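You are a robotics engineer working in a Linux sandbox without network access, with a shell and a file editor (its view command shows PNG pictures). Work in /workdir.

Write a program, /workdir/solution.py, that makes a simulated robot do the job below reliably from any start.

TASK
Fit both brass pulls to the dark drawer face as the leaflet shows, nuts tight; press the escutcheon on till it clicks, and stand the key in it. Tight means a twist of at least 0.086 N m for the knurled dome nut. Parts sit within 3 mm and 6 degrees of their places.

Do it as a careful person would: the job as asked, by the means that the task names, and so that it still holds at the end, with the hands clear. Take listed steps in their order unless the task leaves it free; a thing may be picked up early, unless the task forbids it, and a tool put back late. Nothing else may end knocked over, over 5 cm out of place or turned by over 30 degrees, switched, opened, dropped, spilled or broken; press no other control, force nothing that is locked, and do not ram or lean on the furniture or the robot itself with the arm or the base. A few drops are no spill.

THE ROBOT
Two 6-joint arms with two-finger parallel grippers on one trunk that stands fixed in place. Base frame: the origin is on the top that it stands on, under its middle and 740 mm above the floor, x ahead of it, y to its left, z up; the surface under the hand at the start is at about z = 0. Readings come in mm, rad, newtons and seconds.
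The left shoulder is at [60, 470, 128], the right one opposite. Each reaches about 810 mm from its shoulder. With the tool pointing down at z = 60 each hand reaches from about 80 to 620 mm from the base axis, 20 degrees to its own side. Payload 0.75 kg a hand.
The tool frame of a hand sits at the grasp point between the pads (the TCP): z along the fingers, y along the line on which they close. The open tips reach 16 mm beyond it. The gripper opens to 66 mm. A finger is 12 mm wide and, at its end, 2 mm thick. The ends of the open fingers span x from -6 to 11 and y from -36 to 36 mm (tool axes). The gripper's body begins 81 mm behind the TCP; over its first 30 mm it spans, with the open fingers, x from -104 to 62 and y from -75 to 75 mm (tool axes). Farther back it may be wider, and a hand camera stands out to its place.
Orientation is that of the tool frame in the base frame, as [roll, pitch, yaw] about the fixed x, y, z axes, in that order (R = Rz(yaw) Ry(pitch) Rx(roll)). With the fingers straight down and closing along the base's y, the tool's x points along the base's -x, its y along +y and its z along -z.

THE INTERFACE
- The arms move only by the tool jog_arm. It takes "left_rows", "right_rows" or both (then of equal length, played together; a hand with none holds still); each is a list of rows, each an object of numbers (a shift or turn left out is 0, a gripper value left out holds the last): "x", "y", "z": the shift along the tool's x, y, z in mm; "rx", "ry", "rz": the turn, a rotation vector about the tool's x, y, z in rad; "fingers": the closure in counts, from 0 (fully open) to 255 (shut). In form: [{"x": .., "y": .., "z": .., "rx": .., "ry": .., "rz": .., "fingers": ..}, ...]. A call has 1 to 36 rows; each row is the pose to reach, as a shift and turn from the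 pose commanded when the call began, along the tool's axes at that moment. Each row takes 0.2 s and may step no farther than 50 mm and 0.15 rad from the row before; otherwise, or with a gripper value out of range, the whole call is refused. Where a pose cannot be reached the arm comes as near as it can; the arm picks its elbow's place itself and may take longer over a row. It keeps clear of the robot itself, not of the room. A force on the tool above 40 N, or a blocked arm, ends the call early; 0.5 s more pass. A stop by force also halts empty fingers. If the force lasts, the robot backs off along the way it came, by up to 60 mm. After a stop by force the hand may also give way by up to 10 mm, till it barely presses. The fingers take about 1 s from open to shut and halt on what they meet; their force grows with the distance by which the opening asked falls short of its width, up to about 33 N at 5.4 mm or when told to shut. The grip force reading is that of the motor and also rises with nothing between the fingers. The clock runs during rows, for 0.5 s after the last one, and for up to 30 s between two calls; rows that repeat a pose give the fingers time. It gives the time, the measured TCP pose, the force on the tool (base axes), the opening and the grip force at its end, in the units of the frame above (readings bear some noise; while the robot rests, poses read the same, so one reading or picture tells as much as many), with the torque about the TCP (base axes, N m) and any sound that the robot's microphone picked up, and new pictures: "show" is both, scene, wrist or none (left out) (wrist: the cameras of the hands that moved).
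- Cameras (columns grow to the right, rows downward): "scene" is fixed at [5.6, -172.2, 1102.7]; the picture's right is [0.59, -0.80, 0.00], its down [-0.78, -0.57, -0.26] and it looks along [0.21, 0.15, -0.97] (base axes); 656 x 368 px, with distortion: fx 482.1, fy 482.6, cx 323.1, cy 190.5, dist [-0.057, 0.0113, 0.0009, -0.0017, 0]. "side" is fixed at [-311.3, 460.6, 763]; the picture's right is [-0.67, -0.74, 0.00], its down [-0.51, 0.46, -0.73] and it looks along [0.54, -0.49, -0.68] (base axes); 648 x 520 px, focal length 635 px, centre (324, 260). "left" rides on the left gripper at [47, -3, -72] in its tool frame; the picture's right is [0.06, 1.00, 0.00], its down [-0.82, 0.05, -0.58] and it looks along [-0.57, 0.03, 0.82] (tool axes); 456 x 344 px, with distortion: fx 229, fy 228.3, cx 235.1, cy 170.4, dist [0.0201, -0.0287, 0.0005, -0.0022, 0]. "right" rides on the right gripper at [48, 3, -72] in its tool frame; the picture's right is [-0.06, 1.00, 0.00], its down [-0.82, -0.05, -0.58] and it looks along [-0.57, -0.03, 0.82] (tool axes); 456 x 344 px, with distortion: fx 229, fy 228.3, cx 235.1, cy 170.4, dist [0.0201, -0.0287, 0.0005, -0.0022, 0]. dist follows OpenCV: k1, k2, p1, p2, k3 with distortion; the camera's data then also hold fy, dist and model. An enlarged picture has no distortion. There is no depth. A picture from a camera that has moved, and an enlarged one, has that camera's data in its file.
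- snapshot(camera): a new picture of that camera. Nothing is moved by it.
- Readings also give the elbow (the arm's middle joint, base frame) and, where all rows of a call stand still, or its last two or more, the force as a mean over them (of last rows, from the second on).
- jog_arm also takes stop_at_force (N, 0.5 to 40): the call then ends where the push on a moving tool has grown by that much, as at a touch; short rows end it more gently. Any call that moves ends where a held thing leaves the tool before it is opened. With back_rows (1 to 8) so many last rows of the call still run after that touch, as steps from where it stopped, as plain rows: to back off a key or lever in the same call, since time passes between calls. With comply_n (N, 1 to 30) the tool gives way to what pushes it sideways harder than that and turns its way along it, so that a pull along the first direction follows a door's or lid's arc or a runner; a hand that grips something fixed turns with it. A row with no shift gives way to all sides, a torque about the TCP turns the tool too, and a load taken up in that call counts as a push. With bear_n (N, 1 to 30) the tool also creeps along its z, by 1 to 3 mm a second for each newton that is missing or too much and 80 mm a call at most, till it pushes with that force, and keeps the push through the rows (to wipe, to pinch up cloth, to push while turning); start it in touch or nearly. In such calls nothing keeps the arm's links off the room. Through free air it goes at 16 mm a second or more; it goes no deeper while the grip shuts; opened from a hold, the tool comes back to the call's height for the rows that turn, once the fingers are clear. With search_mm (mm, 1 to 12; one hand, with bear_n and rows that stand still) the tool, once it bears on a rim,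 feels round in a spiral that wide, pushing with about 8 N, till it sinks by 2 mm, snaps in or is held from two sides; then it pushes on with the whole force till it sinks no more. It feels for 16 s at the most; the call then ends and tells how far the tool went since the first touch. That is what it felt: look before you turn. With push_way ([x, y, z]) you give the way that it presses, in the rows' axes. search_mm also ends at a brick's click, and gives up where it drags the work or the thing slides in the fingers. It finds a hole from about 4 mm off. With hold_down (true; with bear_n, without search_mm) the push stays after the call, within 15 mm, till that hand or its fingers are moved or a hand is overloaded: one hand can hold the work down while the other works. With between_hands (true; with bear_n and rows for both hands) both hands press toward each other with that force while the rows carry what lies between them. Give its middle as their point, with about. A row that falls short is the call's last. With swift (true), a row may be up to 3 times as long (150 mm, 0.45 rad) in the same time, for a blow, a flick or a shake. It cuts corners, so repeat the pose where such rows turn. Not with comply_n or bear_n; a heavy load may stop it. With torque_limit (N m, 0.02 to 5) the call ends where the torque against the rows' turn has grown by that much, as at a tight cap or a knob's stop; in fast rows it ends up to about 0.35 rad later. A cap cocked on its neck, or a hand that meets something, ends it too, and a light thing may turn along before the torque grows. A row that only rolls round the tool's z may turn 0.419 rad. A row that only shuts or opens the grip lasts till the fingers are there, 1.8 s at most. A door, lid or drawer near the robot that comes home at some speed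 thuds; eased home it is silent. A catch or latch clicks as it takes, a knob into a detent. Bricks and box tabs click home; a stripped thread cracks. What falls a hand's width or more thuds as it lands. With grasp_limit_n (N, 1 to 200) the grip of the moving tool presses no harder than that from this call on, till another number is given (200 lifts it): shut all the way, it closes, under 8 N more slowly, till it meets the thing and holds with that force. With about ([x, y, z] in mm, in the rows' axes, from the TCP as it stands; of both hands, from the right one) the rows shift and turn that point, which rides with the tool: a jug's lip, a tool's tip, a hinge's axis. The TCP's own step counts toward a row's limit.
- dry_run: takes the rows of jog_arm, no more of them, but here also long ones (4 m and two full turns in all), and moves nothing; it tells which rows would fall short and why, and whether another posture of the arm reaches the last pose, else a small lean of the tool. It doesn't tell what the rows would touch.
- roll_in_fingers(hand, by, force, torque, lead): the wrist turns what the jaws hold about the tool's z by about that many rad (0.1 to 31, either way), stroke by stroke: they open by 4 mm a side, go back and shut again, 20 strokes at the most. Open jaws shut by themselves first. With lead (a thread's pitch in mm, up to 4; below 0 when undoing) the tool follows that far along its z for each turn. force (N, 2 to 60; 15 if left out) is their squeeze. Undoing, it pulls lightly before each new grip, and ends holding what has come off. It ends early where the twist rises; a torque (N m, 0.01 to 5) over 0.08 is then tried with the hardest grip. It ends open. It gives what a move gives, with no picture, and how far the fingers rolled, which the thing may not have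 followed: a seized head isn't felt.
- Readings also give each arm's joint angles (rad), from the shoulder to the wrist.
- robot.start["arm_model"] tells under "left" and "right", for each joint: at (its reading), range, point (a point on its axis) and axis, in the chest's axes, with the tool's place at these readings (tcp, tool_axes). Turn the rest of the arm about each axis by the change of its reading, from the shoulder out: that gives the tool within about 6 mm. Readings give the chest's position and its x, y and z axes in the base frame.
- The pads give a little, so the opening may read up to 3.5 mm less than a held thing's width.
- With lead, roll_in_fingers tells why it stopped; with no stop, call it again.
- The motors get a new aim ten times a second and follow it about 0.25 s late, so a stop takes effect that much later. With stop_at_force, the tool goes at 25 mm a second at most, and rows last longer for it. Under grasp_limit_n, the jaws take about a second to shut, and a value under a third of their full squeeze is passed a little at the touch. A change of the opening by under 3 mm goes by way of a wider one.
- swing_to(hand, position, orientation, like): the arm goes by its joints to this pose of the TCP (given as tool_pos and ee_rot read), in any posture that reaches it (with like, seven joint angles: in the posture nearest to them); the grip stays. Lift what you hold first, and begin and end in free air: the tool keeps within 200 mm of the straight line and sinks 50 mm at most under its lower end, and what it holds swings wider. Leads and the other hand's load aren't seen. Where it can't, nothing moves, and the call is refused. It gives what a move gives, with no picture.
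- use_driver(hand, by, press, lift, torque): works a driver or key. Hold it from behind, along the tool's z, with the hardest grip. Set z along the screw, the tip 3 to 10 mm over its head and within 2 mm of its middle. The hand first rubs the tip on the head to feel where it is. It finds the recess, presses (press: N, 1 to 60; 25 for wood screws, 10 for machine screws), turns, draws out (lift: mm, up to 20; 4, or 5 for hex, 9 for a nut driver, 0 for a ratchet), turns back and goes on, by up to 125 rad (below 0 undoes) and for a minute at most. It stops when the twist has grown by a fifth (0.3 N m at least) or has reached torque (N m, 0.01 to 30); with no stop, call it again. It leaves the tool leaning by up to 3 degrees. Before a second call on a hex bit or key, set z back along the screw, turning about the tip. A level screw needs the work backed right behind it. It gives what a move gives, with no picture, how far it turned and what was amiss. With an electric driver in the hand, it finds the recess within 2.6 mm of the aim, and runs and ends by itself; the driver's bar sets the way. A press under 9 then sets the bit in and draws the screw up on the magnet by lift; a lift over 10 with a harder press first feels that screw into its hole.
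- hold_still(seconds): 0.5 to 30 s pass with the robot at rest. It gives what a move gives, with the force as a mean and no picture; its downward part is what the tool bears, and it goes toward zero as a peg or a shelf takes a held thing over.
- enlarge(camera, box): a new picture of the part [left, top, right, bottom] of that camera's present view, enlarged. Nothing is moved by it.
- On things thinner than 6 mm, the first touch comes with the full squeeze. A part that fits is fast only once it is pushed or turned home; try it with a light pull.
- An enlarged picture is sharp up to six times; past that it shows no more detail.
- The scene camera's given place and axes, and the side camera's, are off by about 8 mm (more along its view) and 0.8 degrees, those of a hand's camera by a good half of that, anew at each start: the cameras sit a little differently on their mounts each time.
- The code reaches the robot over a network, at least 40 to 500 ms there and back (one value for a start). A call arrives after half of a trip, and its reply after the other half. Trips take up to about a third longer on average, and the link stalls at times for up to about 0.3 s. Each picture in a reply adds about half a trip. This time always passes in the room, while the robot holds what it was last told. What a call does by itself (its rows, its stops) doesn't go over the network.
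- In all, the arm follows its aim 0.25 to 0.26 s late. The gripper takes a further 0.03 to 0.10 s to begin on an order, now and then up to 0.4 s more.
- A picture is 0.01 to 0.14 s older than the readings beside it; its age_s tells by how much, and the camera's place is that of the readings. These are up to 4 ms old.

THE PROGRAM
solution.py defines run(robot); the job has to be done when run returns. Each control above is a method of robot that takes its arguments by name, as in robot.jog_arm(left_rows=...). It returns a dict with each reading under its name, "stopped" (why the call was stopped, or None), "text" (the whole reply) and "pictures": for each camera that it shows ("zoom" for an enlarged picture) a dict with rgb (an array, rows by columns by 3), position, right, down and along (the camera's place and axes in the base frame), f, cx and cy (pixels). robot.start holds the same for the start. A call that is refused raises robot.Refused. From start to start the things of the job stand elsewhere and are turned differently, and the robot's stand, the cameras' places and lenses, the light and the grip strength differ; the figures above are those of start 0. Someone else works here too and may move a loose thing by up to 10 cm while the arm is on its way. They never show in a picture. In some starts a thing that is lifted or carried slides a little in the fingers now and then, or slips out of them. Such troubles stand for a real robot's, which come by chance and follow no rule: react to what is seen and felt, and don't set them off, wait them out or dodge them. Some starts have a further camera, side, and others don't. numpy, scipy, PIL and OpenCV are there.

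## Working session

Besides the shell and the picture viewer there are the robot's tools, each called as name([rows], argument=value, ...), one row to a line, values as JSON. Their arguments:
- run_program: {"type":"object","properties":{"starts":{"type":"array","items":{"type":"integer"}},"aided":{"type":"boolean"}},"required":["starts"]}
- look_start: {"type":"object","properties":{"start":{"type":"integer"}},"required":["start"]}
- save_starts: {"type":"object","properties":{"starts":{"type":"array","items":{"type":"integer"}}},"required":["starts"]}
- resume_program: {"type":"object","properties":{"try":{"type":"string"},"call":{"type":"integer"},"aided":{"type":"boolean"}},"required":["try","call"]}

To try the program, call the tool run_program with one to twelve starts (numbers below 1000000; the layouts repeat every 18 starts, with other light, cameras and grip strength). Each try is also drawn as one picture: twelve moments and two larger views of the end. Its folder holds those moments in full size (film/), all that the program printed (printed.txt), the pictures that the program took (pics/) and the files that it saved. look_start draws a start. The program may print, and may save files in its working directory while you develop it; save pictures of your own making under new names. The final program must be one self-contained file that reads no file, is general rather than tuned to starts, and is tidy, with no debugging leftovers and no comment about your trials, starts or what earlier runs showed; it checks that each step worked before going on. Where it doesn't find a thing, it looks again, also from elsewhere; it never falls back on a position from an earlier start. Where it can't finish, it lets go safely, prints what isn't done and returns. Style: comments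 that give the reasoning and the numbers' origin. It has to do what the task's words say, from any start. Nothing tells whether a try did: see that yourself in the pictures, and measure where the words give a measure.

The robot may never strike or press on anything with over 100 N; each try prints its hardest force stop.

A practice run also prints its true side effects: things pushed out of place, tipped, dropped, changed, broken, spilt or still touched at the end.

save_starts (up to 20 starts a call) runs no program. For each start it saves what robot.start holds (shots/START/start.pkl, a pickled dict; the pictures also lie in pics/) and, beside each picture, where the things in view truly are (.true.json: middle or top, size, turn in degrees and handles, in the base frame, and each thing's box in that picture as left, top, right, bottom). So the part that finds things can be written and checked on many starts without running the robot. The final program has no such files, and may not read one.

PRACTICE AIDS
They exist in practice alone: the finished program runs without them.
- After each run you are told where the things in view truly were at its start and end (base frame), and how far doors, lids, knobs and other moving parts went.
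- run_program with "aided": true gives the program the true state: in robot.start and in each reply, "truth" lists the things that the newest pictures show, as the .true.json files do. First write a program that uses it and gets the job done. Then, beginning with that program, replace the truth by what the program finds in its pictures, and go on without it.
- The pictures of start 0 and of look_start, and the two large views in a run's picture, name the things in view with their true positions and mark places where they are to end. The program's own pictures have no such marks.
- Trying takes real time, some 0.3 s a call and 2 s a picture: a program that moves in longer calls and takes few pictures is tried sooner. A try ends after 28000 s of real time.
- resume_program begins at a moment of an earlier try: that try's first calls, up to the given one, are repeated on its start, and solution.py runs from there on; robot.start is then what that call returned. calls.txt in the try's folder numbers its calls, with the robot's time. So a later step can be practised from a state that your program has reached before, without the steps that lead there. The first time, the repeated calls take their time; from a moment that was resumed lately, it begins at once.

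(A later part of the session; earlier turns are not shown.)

```bash
cd /workdir && cat src/10_math.py src/20_view.py src/50_arm.py
```

```text
"""Fits two brass pulls, the escutcheon and its key to the drawer face.

The arms are soft and read some millimetres and degrees wrong, while the holes leave
about a millimetre. So the program goes about it like this:

1. Both hand cameras survey the bench. The drawer face and its studs, whose sizes are
   known, serve to calibrate both arms and both cameras.
2. Each loose part is looked at from close by, and a model of its shape is fitted to
   its outline, which tells what it is and how it lies.
3. The parts go on in the leaflet's order: backplates, bails, pivot collars, dome nuts,
   escutcheon, key. One that lies wrongly, or out of the reach of the arm that has to fit
   it, is first set down anew on the bench. Each is measured again in the fingers.
4. Each is checked on its seat, by sight or by feel; the nuts by their twist, and the
   escutcheon by its click. A step that has gone wrong is tried again from a fresh look.

Lengths are in mm and angles in rad, in the base frame, unless a comment says otherwise.
"""
import copy
import re
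from functools import cached_property, partial
from itertools import product

import cv2
import numpy as np
from scipy.spatial.transform import Rotation

X_AXIS, Y_AXIS, UP = np.eye(3)
DOWN = np.diag([-1.0, 1.0, -1.0])       # fingers down, camera on the robot's side
AROUND = np.arange(-6, 6) * np.pi / 6   # headings to choose from
DICE = np.random.default_rng(0)         # breaks ties, so that a second attempt differs


class Trouble(Exception):
    """A step did not work out; the text says how."""


class Missing(Trouble):
    """A part is nowhere in view, so trying again is of no use."""


# ---------------------------------------------------------------- geometry

def unit(v):
    v = np.asarray(v, float)
    return v / np.maximum(np.linalg.norm(v, axis=-1, keepdims=True), 1e-12)


def length(v):
    return float(np.linalg.norm(v))


def turn(vector):
    """The rotation matrix of a rotation vector."""
    return cv2.Rodrigues(np.array(vector, float))[0]


def turn_of(matrix):
    """The rotation vector of a rotation matrix."""
    return Rotation.from_matrix(matrix).as_rotvec()


def wrap(angle):
    return (angle + np.pi) % (2 * np.pi) - np.pi


def angle_between(a, b):
    return float(np.arctan2(length(np.cross(a, b)), np.dot(a, b)))


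def angle_about(axis, a, b):
    """The turn about axis that takes a's direction to b's."""
    return float(np.arctan2(np.dot(axis, np.cross(a, b)),
                            np.dot(a, b) - np.dot(a, axis) * np.dot(b, axis)))


def aligning(a, b):
    """The smallest rotation that takes direction a to direction b."""
    return turn(unit(np.cross(a, b)) * angle_between(a, b))


def orthonormal(matrix):
    u, _, v = np.linalg.svd(matrix)
    return u @ v


class Pose:
    """A rigid placement: axes R (as columns) and origin p."""

    def __init__(self, R=None, p=(0, 0, 0)):
        self.R = np.eye(3) if R is None else np.array(R, float)
        self.p = np.array(p, float)

    def __matmul__(self, other):
        return Pose(self.R @ other.R, self.R @ other.p + self.p)

    def __call__(self, points):
        return np.asarray(points, float) @ self.R.T + self.p

    def inverse(self):
        return Pose(self.R.T, -self.R.T @ self.p)

    def moved(self, shift=(0, 0, 0), rotation=(0, 0, 0)):
        """Shifted, and turned about its own origin, along the outer axes."""
        return Pose(turn(rotation) @ self.R, self.p + shift)

    def raised(self, height):
        return self.moved(UP * height)

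    @property
    def yaw(self):
        return float(np.arctan2(self.R[1, 0], self.R[0, 0]))

    @property
    def tilt(self):
        return angle_between(self.R[:, 2], UP)


def level(x, y, z, yaw=0.0):
    return Pose(turn(UP * yaw), (x, y, z))


def robust_fit(misfit, start, spread, scales, centre=None):
    """Gauss-Newton fit that gives stray measurements little say (Cauchy weights).

    misfit(x) gives one number per measurement; spread is how far each unknown is
    expected to lie from centre; scales lists, round by round, the misfit that
    still counts as good. Returns the unknowns and the last misfits."""
    x = np.array(start, float)
    spread = np.asarray(spread, float)
    centre = x.copy() if centre is None else centre
    for scale in scales:
        r = misfit(x)
        steps = np.minimum(spread * 0.01, 0.05)
        slope = np.array([(misfit(x + step * e) - r) / step
                          for step, e in zip(steps, np.eye(len(x)))]).T
        # Neighbouring outline points share their errors; ten count as one.
        weight = 0.1 / (scale ** 2 + r ** 2)
        normal = slope.T @ (slope * weight[:, None]) + np.diag(spread ** -2)
        x -= np.linalg.solve(normal, slope.T @ (weight * r) + (x - centre) / spread ** 2)
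    return x, misfit(x)


# ---------------------------------------------------------------- pictures

class View:
    """One picture: its lens, its colours sorted by material, and where it was taken."""

    def __init__(self, picture, camera, joints=None, balance=(1, 1, 1)):
        self.camera, self.joints, self.balance = camera, joints, balance
        self.rgb = picture["rgb"]
        self.size = np.array(self.rgb.shape[1::-1])
        # The given centre counts from the picture's corner, pixels from their middles.
        self.lens = np.array([[picture["f"], 0, picture["cx"] - 0.5],
                              [0, picture.get("fy", picture["f"]), picture["cy"] - 0.5],
                              [0, 0, 1]])
        self.dist = np.array(picture.get("dist", np.zeros(5)), float)
        self.zoom = picture["f"] / 229
        self.hidden = np.zeros(self.rgb.shape[:2], bool)      # behind the fingers
        self.outlines = {}

    # -- materials

    def channels(self):
        """Red, green and blue without the camera's colour cast, and a scale for their differences."""
        r, g, b = cv2.split(cv2.GaussianBlur(np.float32(self.rgb), (0, 0), 0.8) * np.float32(self.balance))
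        return r, g, b, np.maximum(np.maximum(r, g), b) + 15

    def yellowness(self):
        """It reads about 0.4 on brass, 0.22 on bare wood, 0.18 on the drawer face."""
        r, g, b, scale = self.channels()
        return (np.minimum(r, g) - b) / scale

    def warmth(self):
        """Red over blue reads -0.15 on the bench, 0 on paper and steel, 0.3 on the trays."""
        r, _, b, scale = self.channels()
        return (r - b) / scale

    @cached_property
    def hues(self):
        return np.stack([self.warmth(), self.yellowness()], -1)

    @cached_property
    def light(self):
        return sum(self.channels()[:3]) / 3

    @cached_property
    def brass(self):
        yellow = self.yellowness()
        # Highlights on brass wash out, but nothing else is both so bright and warm.
        core = (yellow > 0.3) | ((self.channels()[1] > 205) & (yellow > 0.08))
        # Colours blur, so the rim of brass lies halfway between it and what is beside it.
        beside = cv2.erode(yellow, np.ones((9, 9)))
        return core | (grown(core, 3) & (yellow > (beside + 0.42) / 2))

    @cached_property
    def faint_brass(self):
        """Brass in a wide picture, where a wire is too thin to show its full colour."""
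        yellow = self.yellowness()
        stands_out = cv2.morphologyEx(yellow, cv2.MORPH_TOPHAT, np.ones((11, 11)))
        return self.brass | ((stands_out > 0.2) & (yellow > 0.1))

    @cached_property
    def red(self):
        """Red over green reads about 0.38 on the drawer face, 0.17 on brass and trays."""
        r, g, b, scale = self.channels()
        return ((r - g) / scale > 0.28) & (g - b > 0.08 * r) & (r > 40)

    @cached_property
    def bench(self):
        return (self.warmth() < -0.07) & (self.channels()[2] > 60)

    @cached_property
    def brown(self):
        return (self.warmth() > 0.17) & ~self.red & ~self.brass

    @cached_property
    def grey(self):
        return np.abs(self.warmth() - 0.04) < 0.11

    @cached_property
    def steel(self):
        """Grey, less the thin grey seams where the bench's blue blurs into brown."""
        return opened(self.grey, 1 + 2 * int(min(self.zoom, 2)))

    @cached_property
    def dim(self):
        """Steel, and also where it mirrors the ground: in its hue, but half as bright."""
        ground = cv2.morphologyEx(self.light, cv2.MORPH_CLOSE, np.ones((2 * int(10 * self.zoom) + 1,) * 2))
        return self.steel | (self.light < 0.78 * ground)

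    def mask(self, metal):
        return getattr(self, metal)

    # -- places and edges

    def pixels(self, points, camera=None):
        """Where points appear; those behind the camera come out far off the picture."""
        camera = camera or self.camera
        local = (np.asarray(points, float) - camera.p) @ camera.R
        depth = np.maximum(local[..., 2], 1e-3)
        x, y = local[..., 0] / depth, local[..., 1] / depth
        k1, k2, p1, p2 = self.dist[:4]
        rr = np.minimum(x * x + y * y, 2.0)       # the lens model ends at the corners
        gain = 1 + k1 * rr + k2 * rr * rr
        u = x * gain + 2 * p1 * x * y + p2 * (rr + 2 * x * x)
        v = y * gain + p1 * (rr + 2 * y * y) + 2 * p2 * x * y
        found = np.stack([u, v], -1) * self.lens[[0, 1], [0, 1]] + self.lens[:2, 2]
        return np.where(local[..., 2:] > 5, np.clip(found, -1e4, 1e4), -1e4)

    def local_rays(self, pixels):
        """Unit rays through pixels, in the camera's axes."""
        if len(pixels) == 0:
            return np.zeros((0, 3))
        flat = cv2.undistortPoints(np.asarray(pixels, float).reshape(-1, 1, 2),
                                   self.lens, self.dist).reshape(-1, 2)
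        return unit(np.c_[flat, np.ones(len(flat))])

    def rays(self, pixels):
        return self.local_rays(pixels) @ self.camera.R.T

    def ground(self, pixels, height):
        """Where the rays through pixels come down to that height."""
        rays = self.rays(pixels)
        reach = (height - self.camera.p[2]) / np.minimum(rays[:, 2], -1e-3)
        return self.camera.p + rays * reach[:, None]

    def sample(self, image, pixels):
        """The image's values at pixels, and whether each is in plain view."""
        pixels = np.asarray(pixels)
        column, row = np.moveaxis(np.clip(np.rint(pixels), 0, self.size - 1).astype(int), -1, 0)
        inside = ((pixels > 1) & (pixels < self.size - 2)).all(-1)
        return image[row, column], inside & ~self.hidden[row, column]

    def sharpen(self, points, normals, reach=3, image=None):
        """Slides points along their normals to where the colour changes fastest.

        Gives the new points, to a fraction of a pixel, and which of them are in
        plain view and on a real edge."""
        if len(points) == 0:
            return points, np.zeros(0, bool)
        image = np.float32(self.rgb) if image is None else image
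        steps = np.arange(-reach - 0.5, reach + 1.01, 0.5)
        lines = (points[:, None] + steps[:, None] * normals[:, None]).astype(np.float32)
        profile = cv2.remap(image, lines, None, cv2.INTER_LINEAR).reshape(len(points), len(steps), -1)
        change = unit(profile[:, -2:].mean(1) - profile[:, :2].mean(1))
        slope = np.einsum("nkc,nc->nk", profile[:, 2:] - profile[:, :-2], change)
        peak = np.clip(slope.argmax(1), 1, slope.shape[1] - 2)
        near = np.abs(np.arange(slope.shape[1]) - peak[:, None]) <= 3
        weight = np.maximum(slope - 0.4 * slope.max(1, keepdims=True), 0) * near
        shift = (weight * steps[1:-1]).sum(1) / np.maximum(weight.sum(1), 1e-6)
        plain = self.sample(self.hidden, lines[:, [0, -1]])[1].all(1)
        return points + shift[:, None] * normals, plain & (slope.max(1) > 3)

    def outline(self, mask, reach=3, image=None):
        """The picture's edges along a mask's rim; colour alone is blurred over two pixels."""
        mask = mask.astype(np.uint8)
        loops = [c[:, 0] for c in cv2.findContours(mask, cv2.RETR_LIST, cv2.CHAIN_APPROX_NONE)[0]
                 if len(c) >= 12]
        if not loops:
            return np.zeros((0, 2))
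        points = thinned(np.concatenate(loops), 3000)
        down, right = np.gradient(cv2.GaussianBlur(mask.astype(np.float32), (0, 0), 1.5))
        normals = -unit(np.c_[right[points[:, 1], points[:, 0]], down[points[:, 1], points[:, 0]]])
        points, good = self.sharpen(points, normals, reach, image)
        return points[good]

    def edges(self, metal):
        if metal not in self.outlines:
            self.outlines[metal] = self.outline(closed(self.mask(metal), 3 if self.zoom < 3 else 5),
                                                2 if self.zoom < 1.5 else 3)
        return self.outlines[metal]


def opened(mask, size):
    return cv2.morphologyEx(mask.astype(np.uint8), cv2.MORPH_OPEN, np.ones((size, size))) > 0


def closed(mask, size):
    return cv2.morphologyEx(mask.astype(np.uint8), cv2.MORPH_CLOSE, np.ones((size, size))) > 0


def grown(mask, pixels):
    disc = cv2.getStructuringElement(cv2.MORPH_ELLIPSE, (2 * int(pixels) + 1,) * 2)
    return cv2.dilate(mask.astype(np.uint8), disc) > 0


def patches(mask, least):
    """The mask's connected patches of at least so many pixels, as (column, row) lists."""
    count, labels, stats, _ = cv2.connectedComponentsWithStats(mask.astype(np.uint8))
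    return [np.argwhere(labels == n)[:, ::-1] for n in range(1, count)
            if stats[n, cv2.CC_STAT_AREA] >= least]


def thinned(items, most):
    """At most so many of the items, evenly spread."""
    return items[np.linspace(0, len(items) - 1, min(most, len(items))).astype(int)]


def line_distance(points, corners):
    """Distance of plane points from a chain of corners; positive on the chain's left."""
    start, along = corners[:-1], np.diff(corners, axis=0)
    offset = points[:, None] - start
    part = np.clip((offset * along).sum(-1) / np.maximum((along ** 2).sum(-1), 1e-12), 0, 1)
    gap = np.linalg.norm(offset - part[..., None] * along, axis=-1)
    side = along[:, 0] * offset[..., 1] - along[:, 1] * offset[..., 0]
    nearest = np.arange(len(points)), gap.argmin(1)
    return gap[nearest] * np.sign(side[nearest])


# ---------------------------------------------------------------- the arm

# Link lengths from the robot's arm model; the upper arm is cranked by CRANK rad.
UPPER_ARM, FOREARM, HAND, CRANK = 305.9, 300.0, 199.8, 0.1959
# The model's joint ranges less 0.05 rad for offsets and lag, with the elbow up and short
# of straight, and the wrist bent downward. Joints are counted alike on both arms.
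LOWEST = np.array([-3.0, -1.76, 0.5, -3.0, 0.15, -3.0])
HIGHEST = np.array([3.0, 1.17, 3.05, 3.0, 2.15, 3.0])
TIPS = 16.0             # the fingertips' z in the tool frame
WIDEST = 66.0


def forward(q):
    """The tool's pose as seen from the shoulder."""
    plane = turn(UP * q[0])
    upper, fore = q[1] + CRANK, q[1] + q[2]
    wrist = plane @ (UPPER_ARM * np.sin(upper) + FOREARM * np.sin(fore), 0,
                     UPPER_ARM * np.cos(upper) + FOREARM * np.cos(fore))
< truncated lines 368-414 >
...self.sounds = robot, name, sounds
        start = robot.start
        self.shoulder = np.add(start["chest position"], start["arm_model"][name]["point"][1])
        self.side = np.sign(self.shoulder[1])
        self.offsets = np.zeros(6)          # true joint angles less those read
        self.base = Pose(p=self.shoulder)   # where the shoulder truly is
        self.learned = np.zeros((2, 6))     # further lag, moving backward and forward
        self.bias = np.zeros(3)             # of the position reading, against the pictures' data
        self.balance = np.ones(3)           # gains that undo the camera's colour cast
        self.frictions = [0.12]             # what the wrist's roll has read when turning freely, in N m
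        self.load = np.zeros((0, 3))        # points of what it holds, in the tool frame
        self.read(start)
        self.aim = self.q - lag(self.q, 0)  # the joints' command
        # Where the readings put the camera on the hand (the place is their mean over
        # many turns of the wrist), and where it truly sits.
        picture = start["pictures"][name]
        self.given_mount = Pose(self.tool.R.T @ given_camera(picture).R, (47.5, -2.85 * self.side, -71.7))
        self.mount = self.given_mount
        self.whole = View(picture, None)    # for its lens

    # -- where it is

    def read(self, reply):
        """The pose reads finer than the joints do, so the joints are taken from it."""
        self.reply = reply
        axes = Rotation.from_euler("xyz", reply[self.name + "_ee_rot"]).as_matrix()
        self.q = backward(Pose(axes, reply[self.name + "_tool_pos"] + self.bias - self.shoulder))
        self.gap = reply[self.name + "_finger_gap"]
        self.twist = reply[self.name + "_torque"][2]

    def ask(self, control, **arguments):
        """Calls one of the robot's controls, and notes the sounds that it reports."""
        try:
            reply = control(**arguments)
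        except self.robot.Refused as refusal:
            raise Trouble(f"the {self.name} arm refused a call: {refusal}") from refusal
        self.sounds += re.findall(r"\w+", " ".join(re.findall(r"^heard:(.*)", reply["text"], re.MULTILINE)))
        return reply

    def tool_at(self, q):
        return self.base @ forward(q + self.offsets)

    @property
    def tool(self):
        return self.tool_at(self.q)

    def solve(self, pose):
        q = backward(self.base.inverse() @ pose) - self.offsets
        q[5] = wrap(q[5])
        return q

    def over(self, pose, point):
        """How much higher a point (tool axes) is than the pose would have it."""
        return float(self.tool(point)[2] - pose(point)[2])

    def reaches(self, pose):
        q = self.solve(pose)
        return bool(np.all((q > LOWEST) & (q < HIGHEST)))

    # -- what it sees

    def look(self, point=None, size=0.0):
        """A picture from the hand; given a point, enlarged to about size mm round it."""
        if point is None:
            picture = self.ask(self.robot.snapshot, camera=self.name)["pictures"][self.name]
        else:
            local = self.tool.inverse()(point)
            half = self.whole.lens[0, 0] * size / length(local - self.mount.p) / 2
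            half = np.clip(half / self.whole.size[1], 1 / 12, 1 / 2) * self.whole.size
            centre = np.clip(self.whole.pixels(local, self.mount), half, self.whole.size - half)
            box = np.r_[centre - half, centre + half].tolist()
            picture = self.ask(self.robot.enlarge, camera=self.name, box=box)["pictures"]["zoom"]
        # The picture's own data are later and steadier than the last reading.
        tool = given_camera(picture) @ self.given_mount.inverse()
        self.bias += 0.25 * np.clip(tool.p - self.reply[self.name + "_tool_pos"] - self.bias, -1, 1)
        self.q = backward(tool.moved(-self.shoulder))
        view = View(picture, self.tool @ self.mount, self.q, self.balance)
        self.hide_fingers(view, self.gap)
        return view

    def hide_fingers(self, view, gap):
        """Marks the pixels behind the fingers and their carriages."""
        mask = np.zeros(view.hidden.shape, np.uint8)
        for side in (-1, 1):
            rim = np.r_[finger_rim(gap, side, 75)[:-1], finger_rim(gap, side, 46)[-1:]]
            rim = np.r_[rim, rim[[-1, 0]] + (0, 90 * side, 0)]
            rim = np.concatenate([np.linspace(a, b, 8) for a, b in zip(rim, np.roll(rim, -1, 0))])
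            cv2.fillPoly(mask, [np.int32(np.rint(view.pixels(rim, self.mount)))], 1)
        view.hidden = grown(mask, 1 + view.zoom)

    # -- how it moves

    def jog(self, rows, aim, may_stop=(), **options):
        """Plays rows that end at the joint command aim, and tells whether they were stopped.
        That is trouble, unless the reason has one of the words in may_stop."""
        self.read(self.ask(self.robot.jog_arm, **{self.name + "_rows": rows}, **options))
        stopped = self.reply["stopped"]
        # After a stop the robot holds the measured pose, making up for the sag itself.
        self.aim = self.q - lag(self.q, 0) if stopped else aim
        if stopped and not any(words in stopped for words in may_stop):
            raise Trouble(f"the {self.name} arm stopped: {stopped}")
        return bool(stopped)

    def row(self, aim):
        """A joint command as a row, which counts from the pose commanded before."""
        step = forward(self.aim).inverse() @ forward(aim)
        return dict(zip(("x", "y", "z", "rx", "ry", "rz"), np.r_[step.p, turn_of(step.R)].tolist()))

    def send(self, aims, **fingers):
        """Plays joint commands, in as few calls as will hold them."""
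        while len(aims):
            rows = []
            for aim in aims[:36]:
                rows.append(self.row(aim) | fingers)
                if length([rows[-1][axis] for axis in ("rx", "ry", "rz")]) > 2.9:
                    break       # beyond half a turn the vector flips
            self.jog(rows, aims[len(rows) - 1])
            aims = aims[len(rows):]

    def is_allowed(self, pose):
        """Whether the robot lets the hand go there. It keeps it up to 200 mm from its own foot."""
        out = (pose.p - self.shoulder) * (1, 1, 0)
        if length(out) > 215:
            return True
        # The dry run keeps quiet about a pose that is missed by up to 4 mm.
        q = self.solve(pose.moved(-4 * unit(out)))
        rows = [self.row(aim) for aim in np.linspace(self.aim, q - lag(q, 0), 5)[1:]]
        verdict = self.ask(self.robot.dry_run, **{self.name + "_rows": rows})
        return str(len(rows)) not in verdict.get(self.name + " hand would fall short", "").split("(")[0]

    def roll(self, angle, step=0.4, **options):
        """Turns the last joint alone; positive is clockwise with the fingers down."""
        rows = [{"rz": float(a)} for a in np.linspace(0, angle, int(np.ceil(abs(angle) / step)) + 1)[1:]]
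        return self.jog(rows + rows[-1:], self.aim + angle * np.eye(6)[5], **options)

    def aim_for(self, q, way):
        """The command that brings the joints to q, each moving its way (-1, 0 or 1)."""
        return q - lag(q, way) - ((1 - way) * self.learned[0] + (1 + way) * self.learned[1]) / 2

    def follow(self, path, rest=2, learn=False):
        """Moves through joint angles; a joint that need not move is left unloaded.

        The arm needs about a second to come to rest, so rest rows repeat the end.
        With learn, what it then still lacks is added to later commands."""
        aims, before = [self.aim], self.q
        for q in path:
            way = np.sign(q - before) * (np.abs(q - before) > 0.0004)
            aim = self.aim_for(q, way)
            step = forward(aims[-1]).inverse() @ forward(aim)
            # A row may go 50 mm and 0.15 rad.
            parts = int(max(length(step.p) / 46, length(turn_of(step.R)) / 0.14,
                            np.abs(aim - aims[-1]).max() / 0.2)) + 1
            aims.extend(np.linspace(aims[-1], aim, parts + 1)[1:])
            before = q
        self.send(aims[1:] + aims[-1:] * rest)
        if learn:
            self.learned += 0.5 * np.clip(self.q - before, -0.008, 0.008) * (way == [[-1], [1]])
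            self.learned = np.clip(self.learned, -0.015, 0.015)

    def line(self, start, pose, step=36.0):
        """Joint angles from joints start to the pose, eased at both ends.

        The tool keeps evenly to its height and to its distance from the shoulder, so
        it neither dips on the way nor cuts in close to the arm's own foot."""
        end = np.clip(self.solve(pose), LOWEST, HIGHEST)
        ends = [self.tool_at(q).p - self.shoulder for q in (start, end)]
        first, last = (np.array([length(p[:2]), np.arctan2(p[1], p[0]), p[2]]) for p in ends)
        turns = np.abs(end - start)
        rows = max(length(ends[1] - ends[0]) / step,
                   (turns[0] + turns[3:].max()) / 0.13 if turns[3:].max() > 0.3 else 0)
        speeds = np.minimum(np.arange(1, int(rows) + 2 + (rows > 1)), 2.0)
        speeds = np.minimum(speeds, speeds[::-1])
        path = []
        for part in np.cumsum(speeds) / speeds.sum():
            # Turning as the joints would keeps the wrist's roll within its range.
            even = start + (end - start) * part
            radius, heading, height = first + (last - first) * part
            place = self.shoulder + (radius * np.cos(heading), radius * np.sin(heading), height)
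            q = self.solve(Pose(self.tool_at(even).R, place))
            path.append(np.clip(even + wrap(q - even), LOWEST, HIGHEST))
        return path

    def path_through(self, poses, step=36.0):
        path = [self.q]
        for pose in poses:
            path += self.line(path[-1], pose, step)
        return path[1:]

    def move(self, *poses, step=36.0, rest=2):
        self.follow(self.path_through(poses, step), rest)

    def anchor(self):
        """Makes the command known exactly, by giving one afresh. Only in free air."""
        aim = self.aim_for(self.q, np.zeros(6))
        pose = forward(aim).moved(self.shoulder)
        self.read(self.ask(self.robot.swing_to, hand=self.name, position=pose.p.tolist(),
                           orientation=Rotation.from_matrix(pose.R).as_euler("xyz").tolist(),
                           like=list(self.reply[self.name + "_joint angles"])))
        self.aim = aim

    def levers(self, q, point):
        """How a point that rides with the tool moves with each of the three big joints."""
        here = self.tool_at(q)(point)
        return np.array([(self.tool_at(q + 1e-4 * e)(point) - here) / 1e-4 for e in np.eye(6)[:3]]).T

    def lifted(self, q, point, height):
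        """The joints q with the shoulder alone turned so that a point rises by that height."""
        q, wanted = q.copy(), self.tool_at(q)(point)[2] + height
        for _ in range(2):
            q[1] += (wanted - self.tool_at(q)(point)[2]) / self.levers(q, point)[2, 1]
        return q

    def poised(self, pose, point, height):
        """The pose from which the shoulder alone lowers a point by that height to the given pose."""
        return self.tool_at(self.lifted(self.solve(pose), point, height))

    def pinned(self, pose, point, slack):
        """Joints that put a point (tool axes) where the pose has it.

        The wrist joints stick and then jump by 0.008 rad, or 1.6 mm at the fingers. Those
        within slack (rad) stay as they are, and the big joints make up for them."""
        q = self.solve(pose)
        q[3:] = np.where(np.abs(q - self.q)[3:] < slack, self.q[3:], q[3:])
        for _ in range(2):
            q[:3] += np.linalg.solve(self.levers(q, point), pose(point) - self.tool_at(q)(point))
        return q

    def settle(self, pose, point, above, within=0.5):
        """Holds a point above where the pose has it, so that the shoulder alone, in
        lowering it, takes it there to within so many mm.

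        The joints move in jerks, so each try lands afresh, about a millimetre off.
        What counts as near enough therefore grows from try to try."""
        window = np.clip(0.6 * above, 1.5, 2.5)
        for allowed in within + 0.08 * np.arange(16):
            goal = self.lifted(self.pinned(pose, point, 0.024 * allowed), point, above)
            height = self.over(pose, point)
            miss = length(self.tool_at(self.lifted(self.q, point, -height))(point) - pose(point))
            if miss < allowed and abs(height - above) < window and np.all(goal[3:] == self.q[3:]):
                return
            # A joint that is good enough is left alone.
            levers = self.levers(goal, point)
            sideways = np.linalg.norm(levers[:2] - np.outer(levers[:2, 1], levers[2]) / levers[2, 1], axis=0)
            for joint in (0, 2):
                if abs(goal - self.q)[joint] * sideways[joint] < 0.65 * allowed:
                    goal[joint] = self.q[joint]
            if abs((goal - self.q)[1] * levers[2, 1]) < window - 0.8 and abs(height - above) < window:
                goal[1] = self.q[1]
            self.follow([goal], rest=3, learn=True)
        raise Trouble(f"the {self.name} arm does not come to rest where it should")

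    def sink(self, depth, point, further=False):
        """Lowers a point by the shoulder alone. What it meets holds it back at little force.

        Going further, the other joints keep their commands, as each new one shakes them."""
        path = np.linspace(self.q, self.lifted(self.q, point, -depth), 2 + int(abs(depth) / 3))[1:]
        if further:
            shoulder = np.eye(6)[1]
            aims = [np.where(shoulder, self.aim_for(q, shoulder * np.sign(depth)), self.aim) for q in path]
            self.send(aims + aims[-1:] * 2)
        else:
            self.follow(path)

    def lower(self, pose, point, push=0.0):
        """Sinks a point to the pose and push mm beyond, unless something holds it up.
        Gives the height that it has left.

        At 450 mm from the shoulder the arm yields about 1 mm to the newton, and less by
        the square nearer in. It goes by stages, none of which can press with over 15 N."""
        stage = np.clip(15 * (self.levers(self.q, point)[2, 1] / 450) ** 2, 3, 20)
        further = False
        while True:
            height = self.over(pose, point)
            depth = min(height + push, stage)
            self.sink(depth, point, further)
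            if depth < stage or height - self.over(pose, point) < 0.4 * depth:
                return self.over(pose, point)
            further = True

    def relax(self):
        """Takes off the push that the soft joints keep up against what the tool touches."""
        self.follow([self.q], rest=0)

    def grip(self, gap):
        """Opens or shuts the fingers to about that gap; the counts are from trials in air."""
        counts = np.interp(gap, (0, 9.9, 21.9, 34.8, 50.7, WIDEST), (255, 215, 170, 120, 60, 0))
        self.send([self.aim] * 2, fingers=int(counts))
```

```bash
cd /workdir && sed -n 14,75p src/50_arm.py; cat src/60_calibration.py
```

```text
def forward(q):
    """The tool's pose as seen from the shoulder."""
    plane = turn(UP * q[0])
    upper, fore = q[1] + CRANK, q[1] + q[2]
    wrist = plane @ (UPPER_ARM * np.sin(upper) + FOREARM * np.sin(fore), 0,
                     UPPER_ARM * np.cos(upper) + FOREARM * np.cos(fore))
    axes = plane @ turn(Y_AXIS * fore) @ turn(UP * q[3]) @ turn(Y_AXIS * q[4]) @ turn(UP * q[5])
    return Pose(axes, wrist + HAND * axes[:, 2])


def backward(pose):
    """The joints for such a pose; if it is too far, the arm points at it, all but straight."""
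    wrist = pose.p - HAND * pose.R[:, 2]
    bend = np.arccos(np.clip((wrist @ wrist - UPPER_ARM ** 2 - FOREARM ** 2)
                             / (2 * UPPER_ARM * FOREARM), -1, np.cos(0.13)))
    upper = (np.arctan2(length(wrist[:2]), wrist[2])
             - np.arctan2(FOREARM * np.sin(bend), UPPER_ARM + FOREARM * np.cos(bend)))
    waist = np.arctan2(wrist[1], wrist[0])
    rest = (turn(UP * waist) @ turn(Y_AXIS * (upper + bend))).T @ pose.R
    return np.array([waist, upper - CRANK, bend + CRANK, np.arctan2(rest[1, 2], rest[0, 2]),
                     np.arccos(np.clip(rest[2, 2], -1, 1)), np.arctan2(rest[2, 1], -rest[2, 0])])


def lag(q, way):
    """By how much the soft joints rest beyond their command, when last moved that way.

    Weight makes shoulder and elbow sag, and friction holds every joint back; the
    figures are in rad, fitted to where the arm comes to rest in many postures."""
    shoulder = 0.016 * np.sin(q[1] + CRANK) + 0.010 * np.sin(q[1] + q[2])
    return (np.array([0, shoulder, 0.011 * np.sin(q[1] + q[2]), 0, 0, 0])
            - way * np.array([0.0045, 0.0025 + 0.56 * abs(shoulder), 0.009, 0.002, 0.002, 0.006]))


def given_camera(picture):
    return Pose(orthonormal(np.c_[picture["right"], picture["down"], picture["along"]]), picture["position"])


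def finger_rim(gap, side, height=30.0):
    """A finger's outline as the hand's camera sees it, in the tool frame.

    It runs down the inner far edge, along the 10 mm tip and up the outer near
    edge; the slopes were fitted to enlarged pictures of the fingers."""
    y = gap / 2
    return np.array([(-1.8 - 0.355 * height, y + 0.096 * height, TIPS - height),
                     (-1.8, y, TIPS), (8.2, y, TIPS), (8.2, y + 1.5, TIPS),
                     (8.2 + 0.187 * height, y + 1.5 + 0.47 * height, TIPS - height)]) * (1, side, 1)


class Arm:
    """One arm: where it truly is, and how to get it to a pose in spite of its soft joints."""

    def __init__(self, robot, name, sounds):
        self.robot, self.name, self.sounds = robot, name, sounds
        start = robot.start
        self.shoulder = np.add(start["chest position"], start["arm_model"][name]["point"][1])
        self.side = np.sign(self.shoulder[1])
        self.offsets = np.zeros(6)          # true joint angles less those read
        self.base = Pose(p=self.shoulder)   # where the shoulder truly is
        self.learned = np.zeros((2, 6))     # further lag, moving backward and forward
        self.bias = np.zeros(3)             # of the position reading, against the pictures' data
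        self.balance = np.ones(3)           # gains that undo the camera's colour cast


# ---------------------------------------------------------------- calibration
# The hand truly lies several degrees from where it is read, because each joint's zero
# and the camera's mount are a little off. Those errors stay the same during the job, so
# they are fitted once: the mount to the fingers' outline, the rest to the drawer face.

def finger_edges(views):
    """Outline of the open fingers. They are all that stays dark in every picture."""
    light = np.max([view.light for view in views], axis=0)
    bare = copy.copy(views[0])
    bare.hidden = np.zeros_like(bare.hidden)
    dark = opened(light < 0.52 * np.median(light[:100]), 3)
    return bare.outline(dark, image=light)


def finger_misfit(arm, edges, mount):
    """Pixels by which the edges near the tips miss the fingers' known outline."""
    right = edges[:, 0] > arm.whole.lens[0, 2]
    rims = [arm.whole.pixels(finger_rim(WIDEST, side), mount) for side in (-1, 1)]
    return np.where(right, line_distance(edges, rims[1]), line_distance(edges, rims[0]))


def fit_mount(arm, views):
    """Sets the camera's mount from the fingers alone; gives the edges that it used."""
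    edges = finger_edges(views)
    tips = arm.whole.pixels([(3, -WIDEST / 2, TIPS), (3, WIDEST / 2, TIPS)], arm.mount)
    edges = edges[np.linalg.norm(edges[:, None] - tips, axis=2).min(1) < 55]
    if len(edges) < 100:
        raise Trouble(f"the {arm.name} camera does not show its fingers")
    x, _ = robust_fit(lambda x: finger_misfit(arm, edges, arm.mount.moved(x[:3], x[3:])),
                      np.zeros(6), [6] * 3 + [0.012] * 3, [20, 12, 8, 5, 3, 2, 1, 1, 0.5, 0.5])
    arm.mount = arm.mount.moved(x[:3], x[3:])
    for view in views:
        view.camera = arm.tool_at(view.joints) @ arm.mount
        arm.hide_fingers(view, WIDEST)
    return edges


def balance_colours(arm, views):
    """Sets the camera's colour gains so that the bench, the bluest thing on it, always reads alike."""
    grid = np.stack(np.meshgrid(np.arange(-20, 700, 10.0), np.arange(-550, 551, 10.0), [0.0]), -1)
    colours = np.concatenate([rgb[plain] for rgb, plain in
                              (view.sample(view.rgb, view.pixels(grid)) for view in views)])
    colours = colours[colours.mean(1) > 70]
    colours = colours / colours[:, 1:2]
    blue = colours[:, 2] - colours[:, 0]
    arm.balance = (0.91, 1, 1.1) / np.median(colours[blue > np.median(blue)], axis=0)
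    for view in views:
        view.balance = arm.balance


def face_patch(view):
    """The drawer face's pixels. Its drawings on the leaflet are far smaller."""
    mask = np.zeros(view.red.shape, np.uint8)
    for patch in patches(opened(view.red & ~view.hidden, 3), 900):
        ground = view.ground(patch, FACE_HEIGHT)
        depth = (ground - view.camera.p) @ view.camera.R[:, 2]
        area = np.sum(depth ** 3) / view.lens[0, 0] ** 2 / (view.camera.p[2] - FACE_HEIGHT)
        if area > 7000 and np.median(ground[:, 0]) < 450:
            cv2.fillConvexPoly(mask, cv2.convexHull(np.int32(patch)), 1)
    return mask > 0


def rough_face(views):
    """The drawer face's pose to within a few centimetres."""
    points = [view.ground(np.argwhere(face_patch(view))[::20, ::-1], FACE_HEIGHT) for view in views]
    if sum(map(len, points)) < 200:
        raise Trouble("the drawer face is not in view")
    cells = np.unique(np.concatenate(points)[:, :2] // 8, axis=0) * 8 + 4
    along = np.linalg.eigh(np.cov(cells.T))[1][:, 1]
    along *= -np.sign(along[1])
    return level(*cells.mean(0), FACE_HEIGHT, np.arctan2(along[1], along[0]))


def face_edges(view, face, reach):
    """Pixels on those top edges of the face that stand out against what lies below."""
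    corners = rectangle(-FACE_HALF[0], FACE_HALF[0], -FACE_HALF[1], FACE_HALF[1])
    eye, found = face.inverse()(view.camera.p)[:2], []
    for a, b in zip(corners, np.roll(corners, -1, 0)):
        outward = unit((b[1] - a[1], a[0] - b[0]))
        if (eye - a) @ outward > -5:
            continue
        flat = np.linspace(a, b, int(length(b - a) / 4))[1:-1]
        here, ahead = (view.pixels(face(np.c_[p, np.zeros(len(p))])) for p in (flat, flat + unit(b - a)))
        normals = unit(ahead - here)[:, ::-1] * (-1, 1)
        inner, plain = view.sample(view.red, here - (reach + 2) * normals)
        points, good = view.sharpen(here[inner & plain], normals[inner & plain], reach)
        found.append(points[good])
    return np.concatenate(found) if found else np.zeros((0, 2))


def face_miss(face, camera, rays):
    seen = face.inverse() @ camera
    beyond = np.abs(np.concatenate(crossing(seen.p, rays @ seen.R.T, [0.0]), axis=1)) - FACE_HALF
    return beyond.max(1)


def calibrate(arms, views, fingers, face, rounds):
    """Fits joint offsets, mounts and the face's pose to the arms' views; gives the pose.

    rounds lists how far, in pixels, edges are sought from where they are expected;
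    with None the face's whole coloured patch is used."""
    # For each arm: six joints' zeros, the mount's shift and turn, the foot's shift and lean.
    own_spread = [0.03] * 3 + [0.06, 0.04, 0.04] + [3] * 3 + [0.012] * 3 + [6, 6, 3] + [0.003] * 2
    spread = np.r_[[30, 30, 0.1], own_spread * 2]
    mounts = [arm.mount for arm in arms]
    x = np.r_[face.p[:2], face.yaw, *(np.r_[arm.offsets, np.zeros(6), arm.base.p - arm.shoulder,
                                            turn_of(arm.base.R)[:2]] for arm in arms)]
    centre = np.r_[x[:3], np.zeros(len(x) - 3)]

    def apply(x):
        for arm, mount, own in zip(arms, mounts, x[3:].reshape(2, -1)):
            arm.offsets, arm.mount = own[:6], mount.moved(own[6:9], own[9:12])
            arm.base = Pose(p=arm.shoulder).moved(own[12:15], (*own[15:], 0))
        return level(x[0], x[1], FACE_HEIGHT, x[2])

    def sights(view, face, reach):
        """(rays, stud or None for the face's edge) for what a view shows."""
        if reach is None:
            return [(view.local_rays(thinned(view.outline(face_patch(view), 1), 60)), None)] * (view.zoom < 1.2)
        found = [(view.local_rays(face_edges(view, face, round(reach * view.zoom))), None)]
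        for stud in (face.moved(face.R @ at) for at in STUDS):
            if length(stud.p - view.camera.p) < 300:
                rays = view.local_rays(view.edges("brass"))
                found.append((thinned(rays[np.abs(miss_of(STUD, stud, view.camera, rays)) < reach / 2], 40), stud))
        return [(rays, stud and face.inverse()(stud.p)) for rays, stud in found]

    def arm_misfit(n, face):
        arm, misses = arms[n], []
        for view, seen in zip(views[arm], shown[n]):
            camera = arm.tool_at(view.joints) @ arm.mount
            for rays, stud in seen:
                miss = (face_miss(face, camera, rays) if stud is None
                        else miss_of(STUD, Pose(p=face(stud)), camera, rays))
                # As an angle, in pixels, so that far views count for less.
                misses.append(miss * 229 * np.abs(rays @ camera.R[2]) / (camera.p[2] - FACE_HEIGHT))
        return np.concatenate(misses + [finger_misfit(arm, fingers[arm], arm.mount)])

    def misfit(x):
        face = apply(x)
        keys = [x[:3].tobytes() + own.tobytes() for own in x[3:].reshape(2, -1)]
        for n, key in enumerate(keys):
            if (n, key) not in known:
                known[n, key] = arm_misfit(n, face)
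        return np.concatenate([known[n, key] for n, key in enumerate(keys)])

    for reach in rounds:
        known = {}
        shown = [[[s for s in sights(view, face, reach) if len(s[0])] for view in views[arm]] for arm in arms]
        scales = [20, 12, 8, 5, 3, 2] if reach is None else [reach / 2, reach / 4, reach / 8]
        x, misses = robust_fit(misfit, x, spread, scales, centre)
        face = apply(x)
        for arm in arms:
            for view in views[arm]:
                view.camera = arm.tool_at(view.joints) @ arm.mount
    return face, float(np.median(np.abs(misses)))
```

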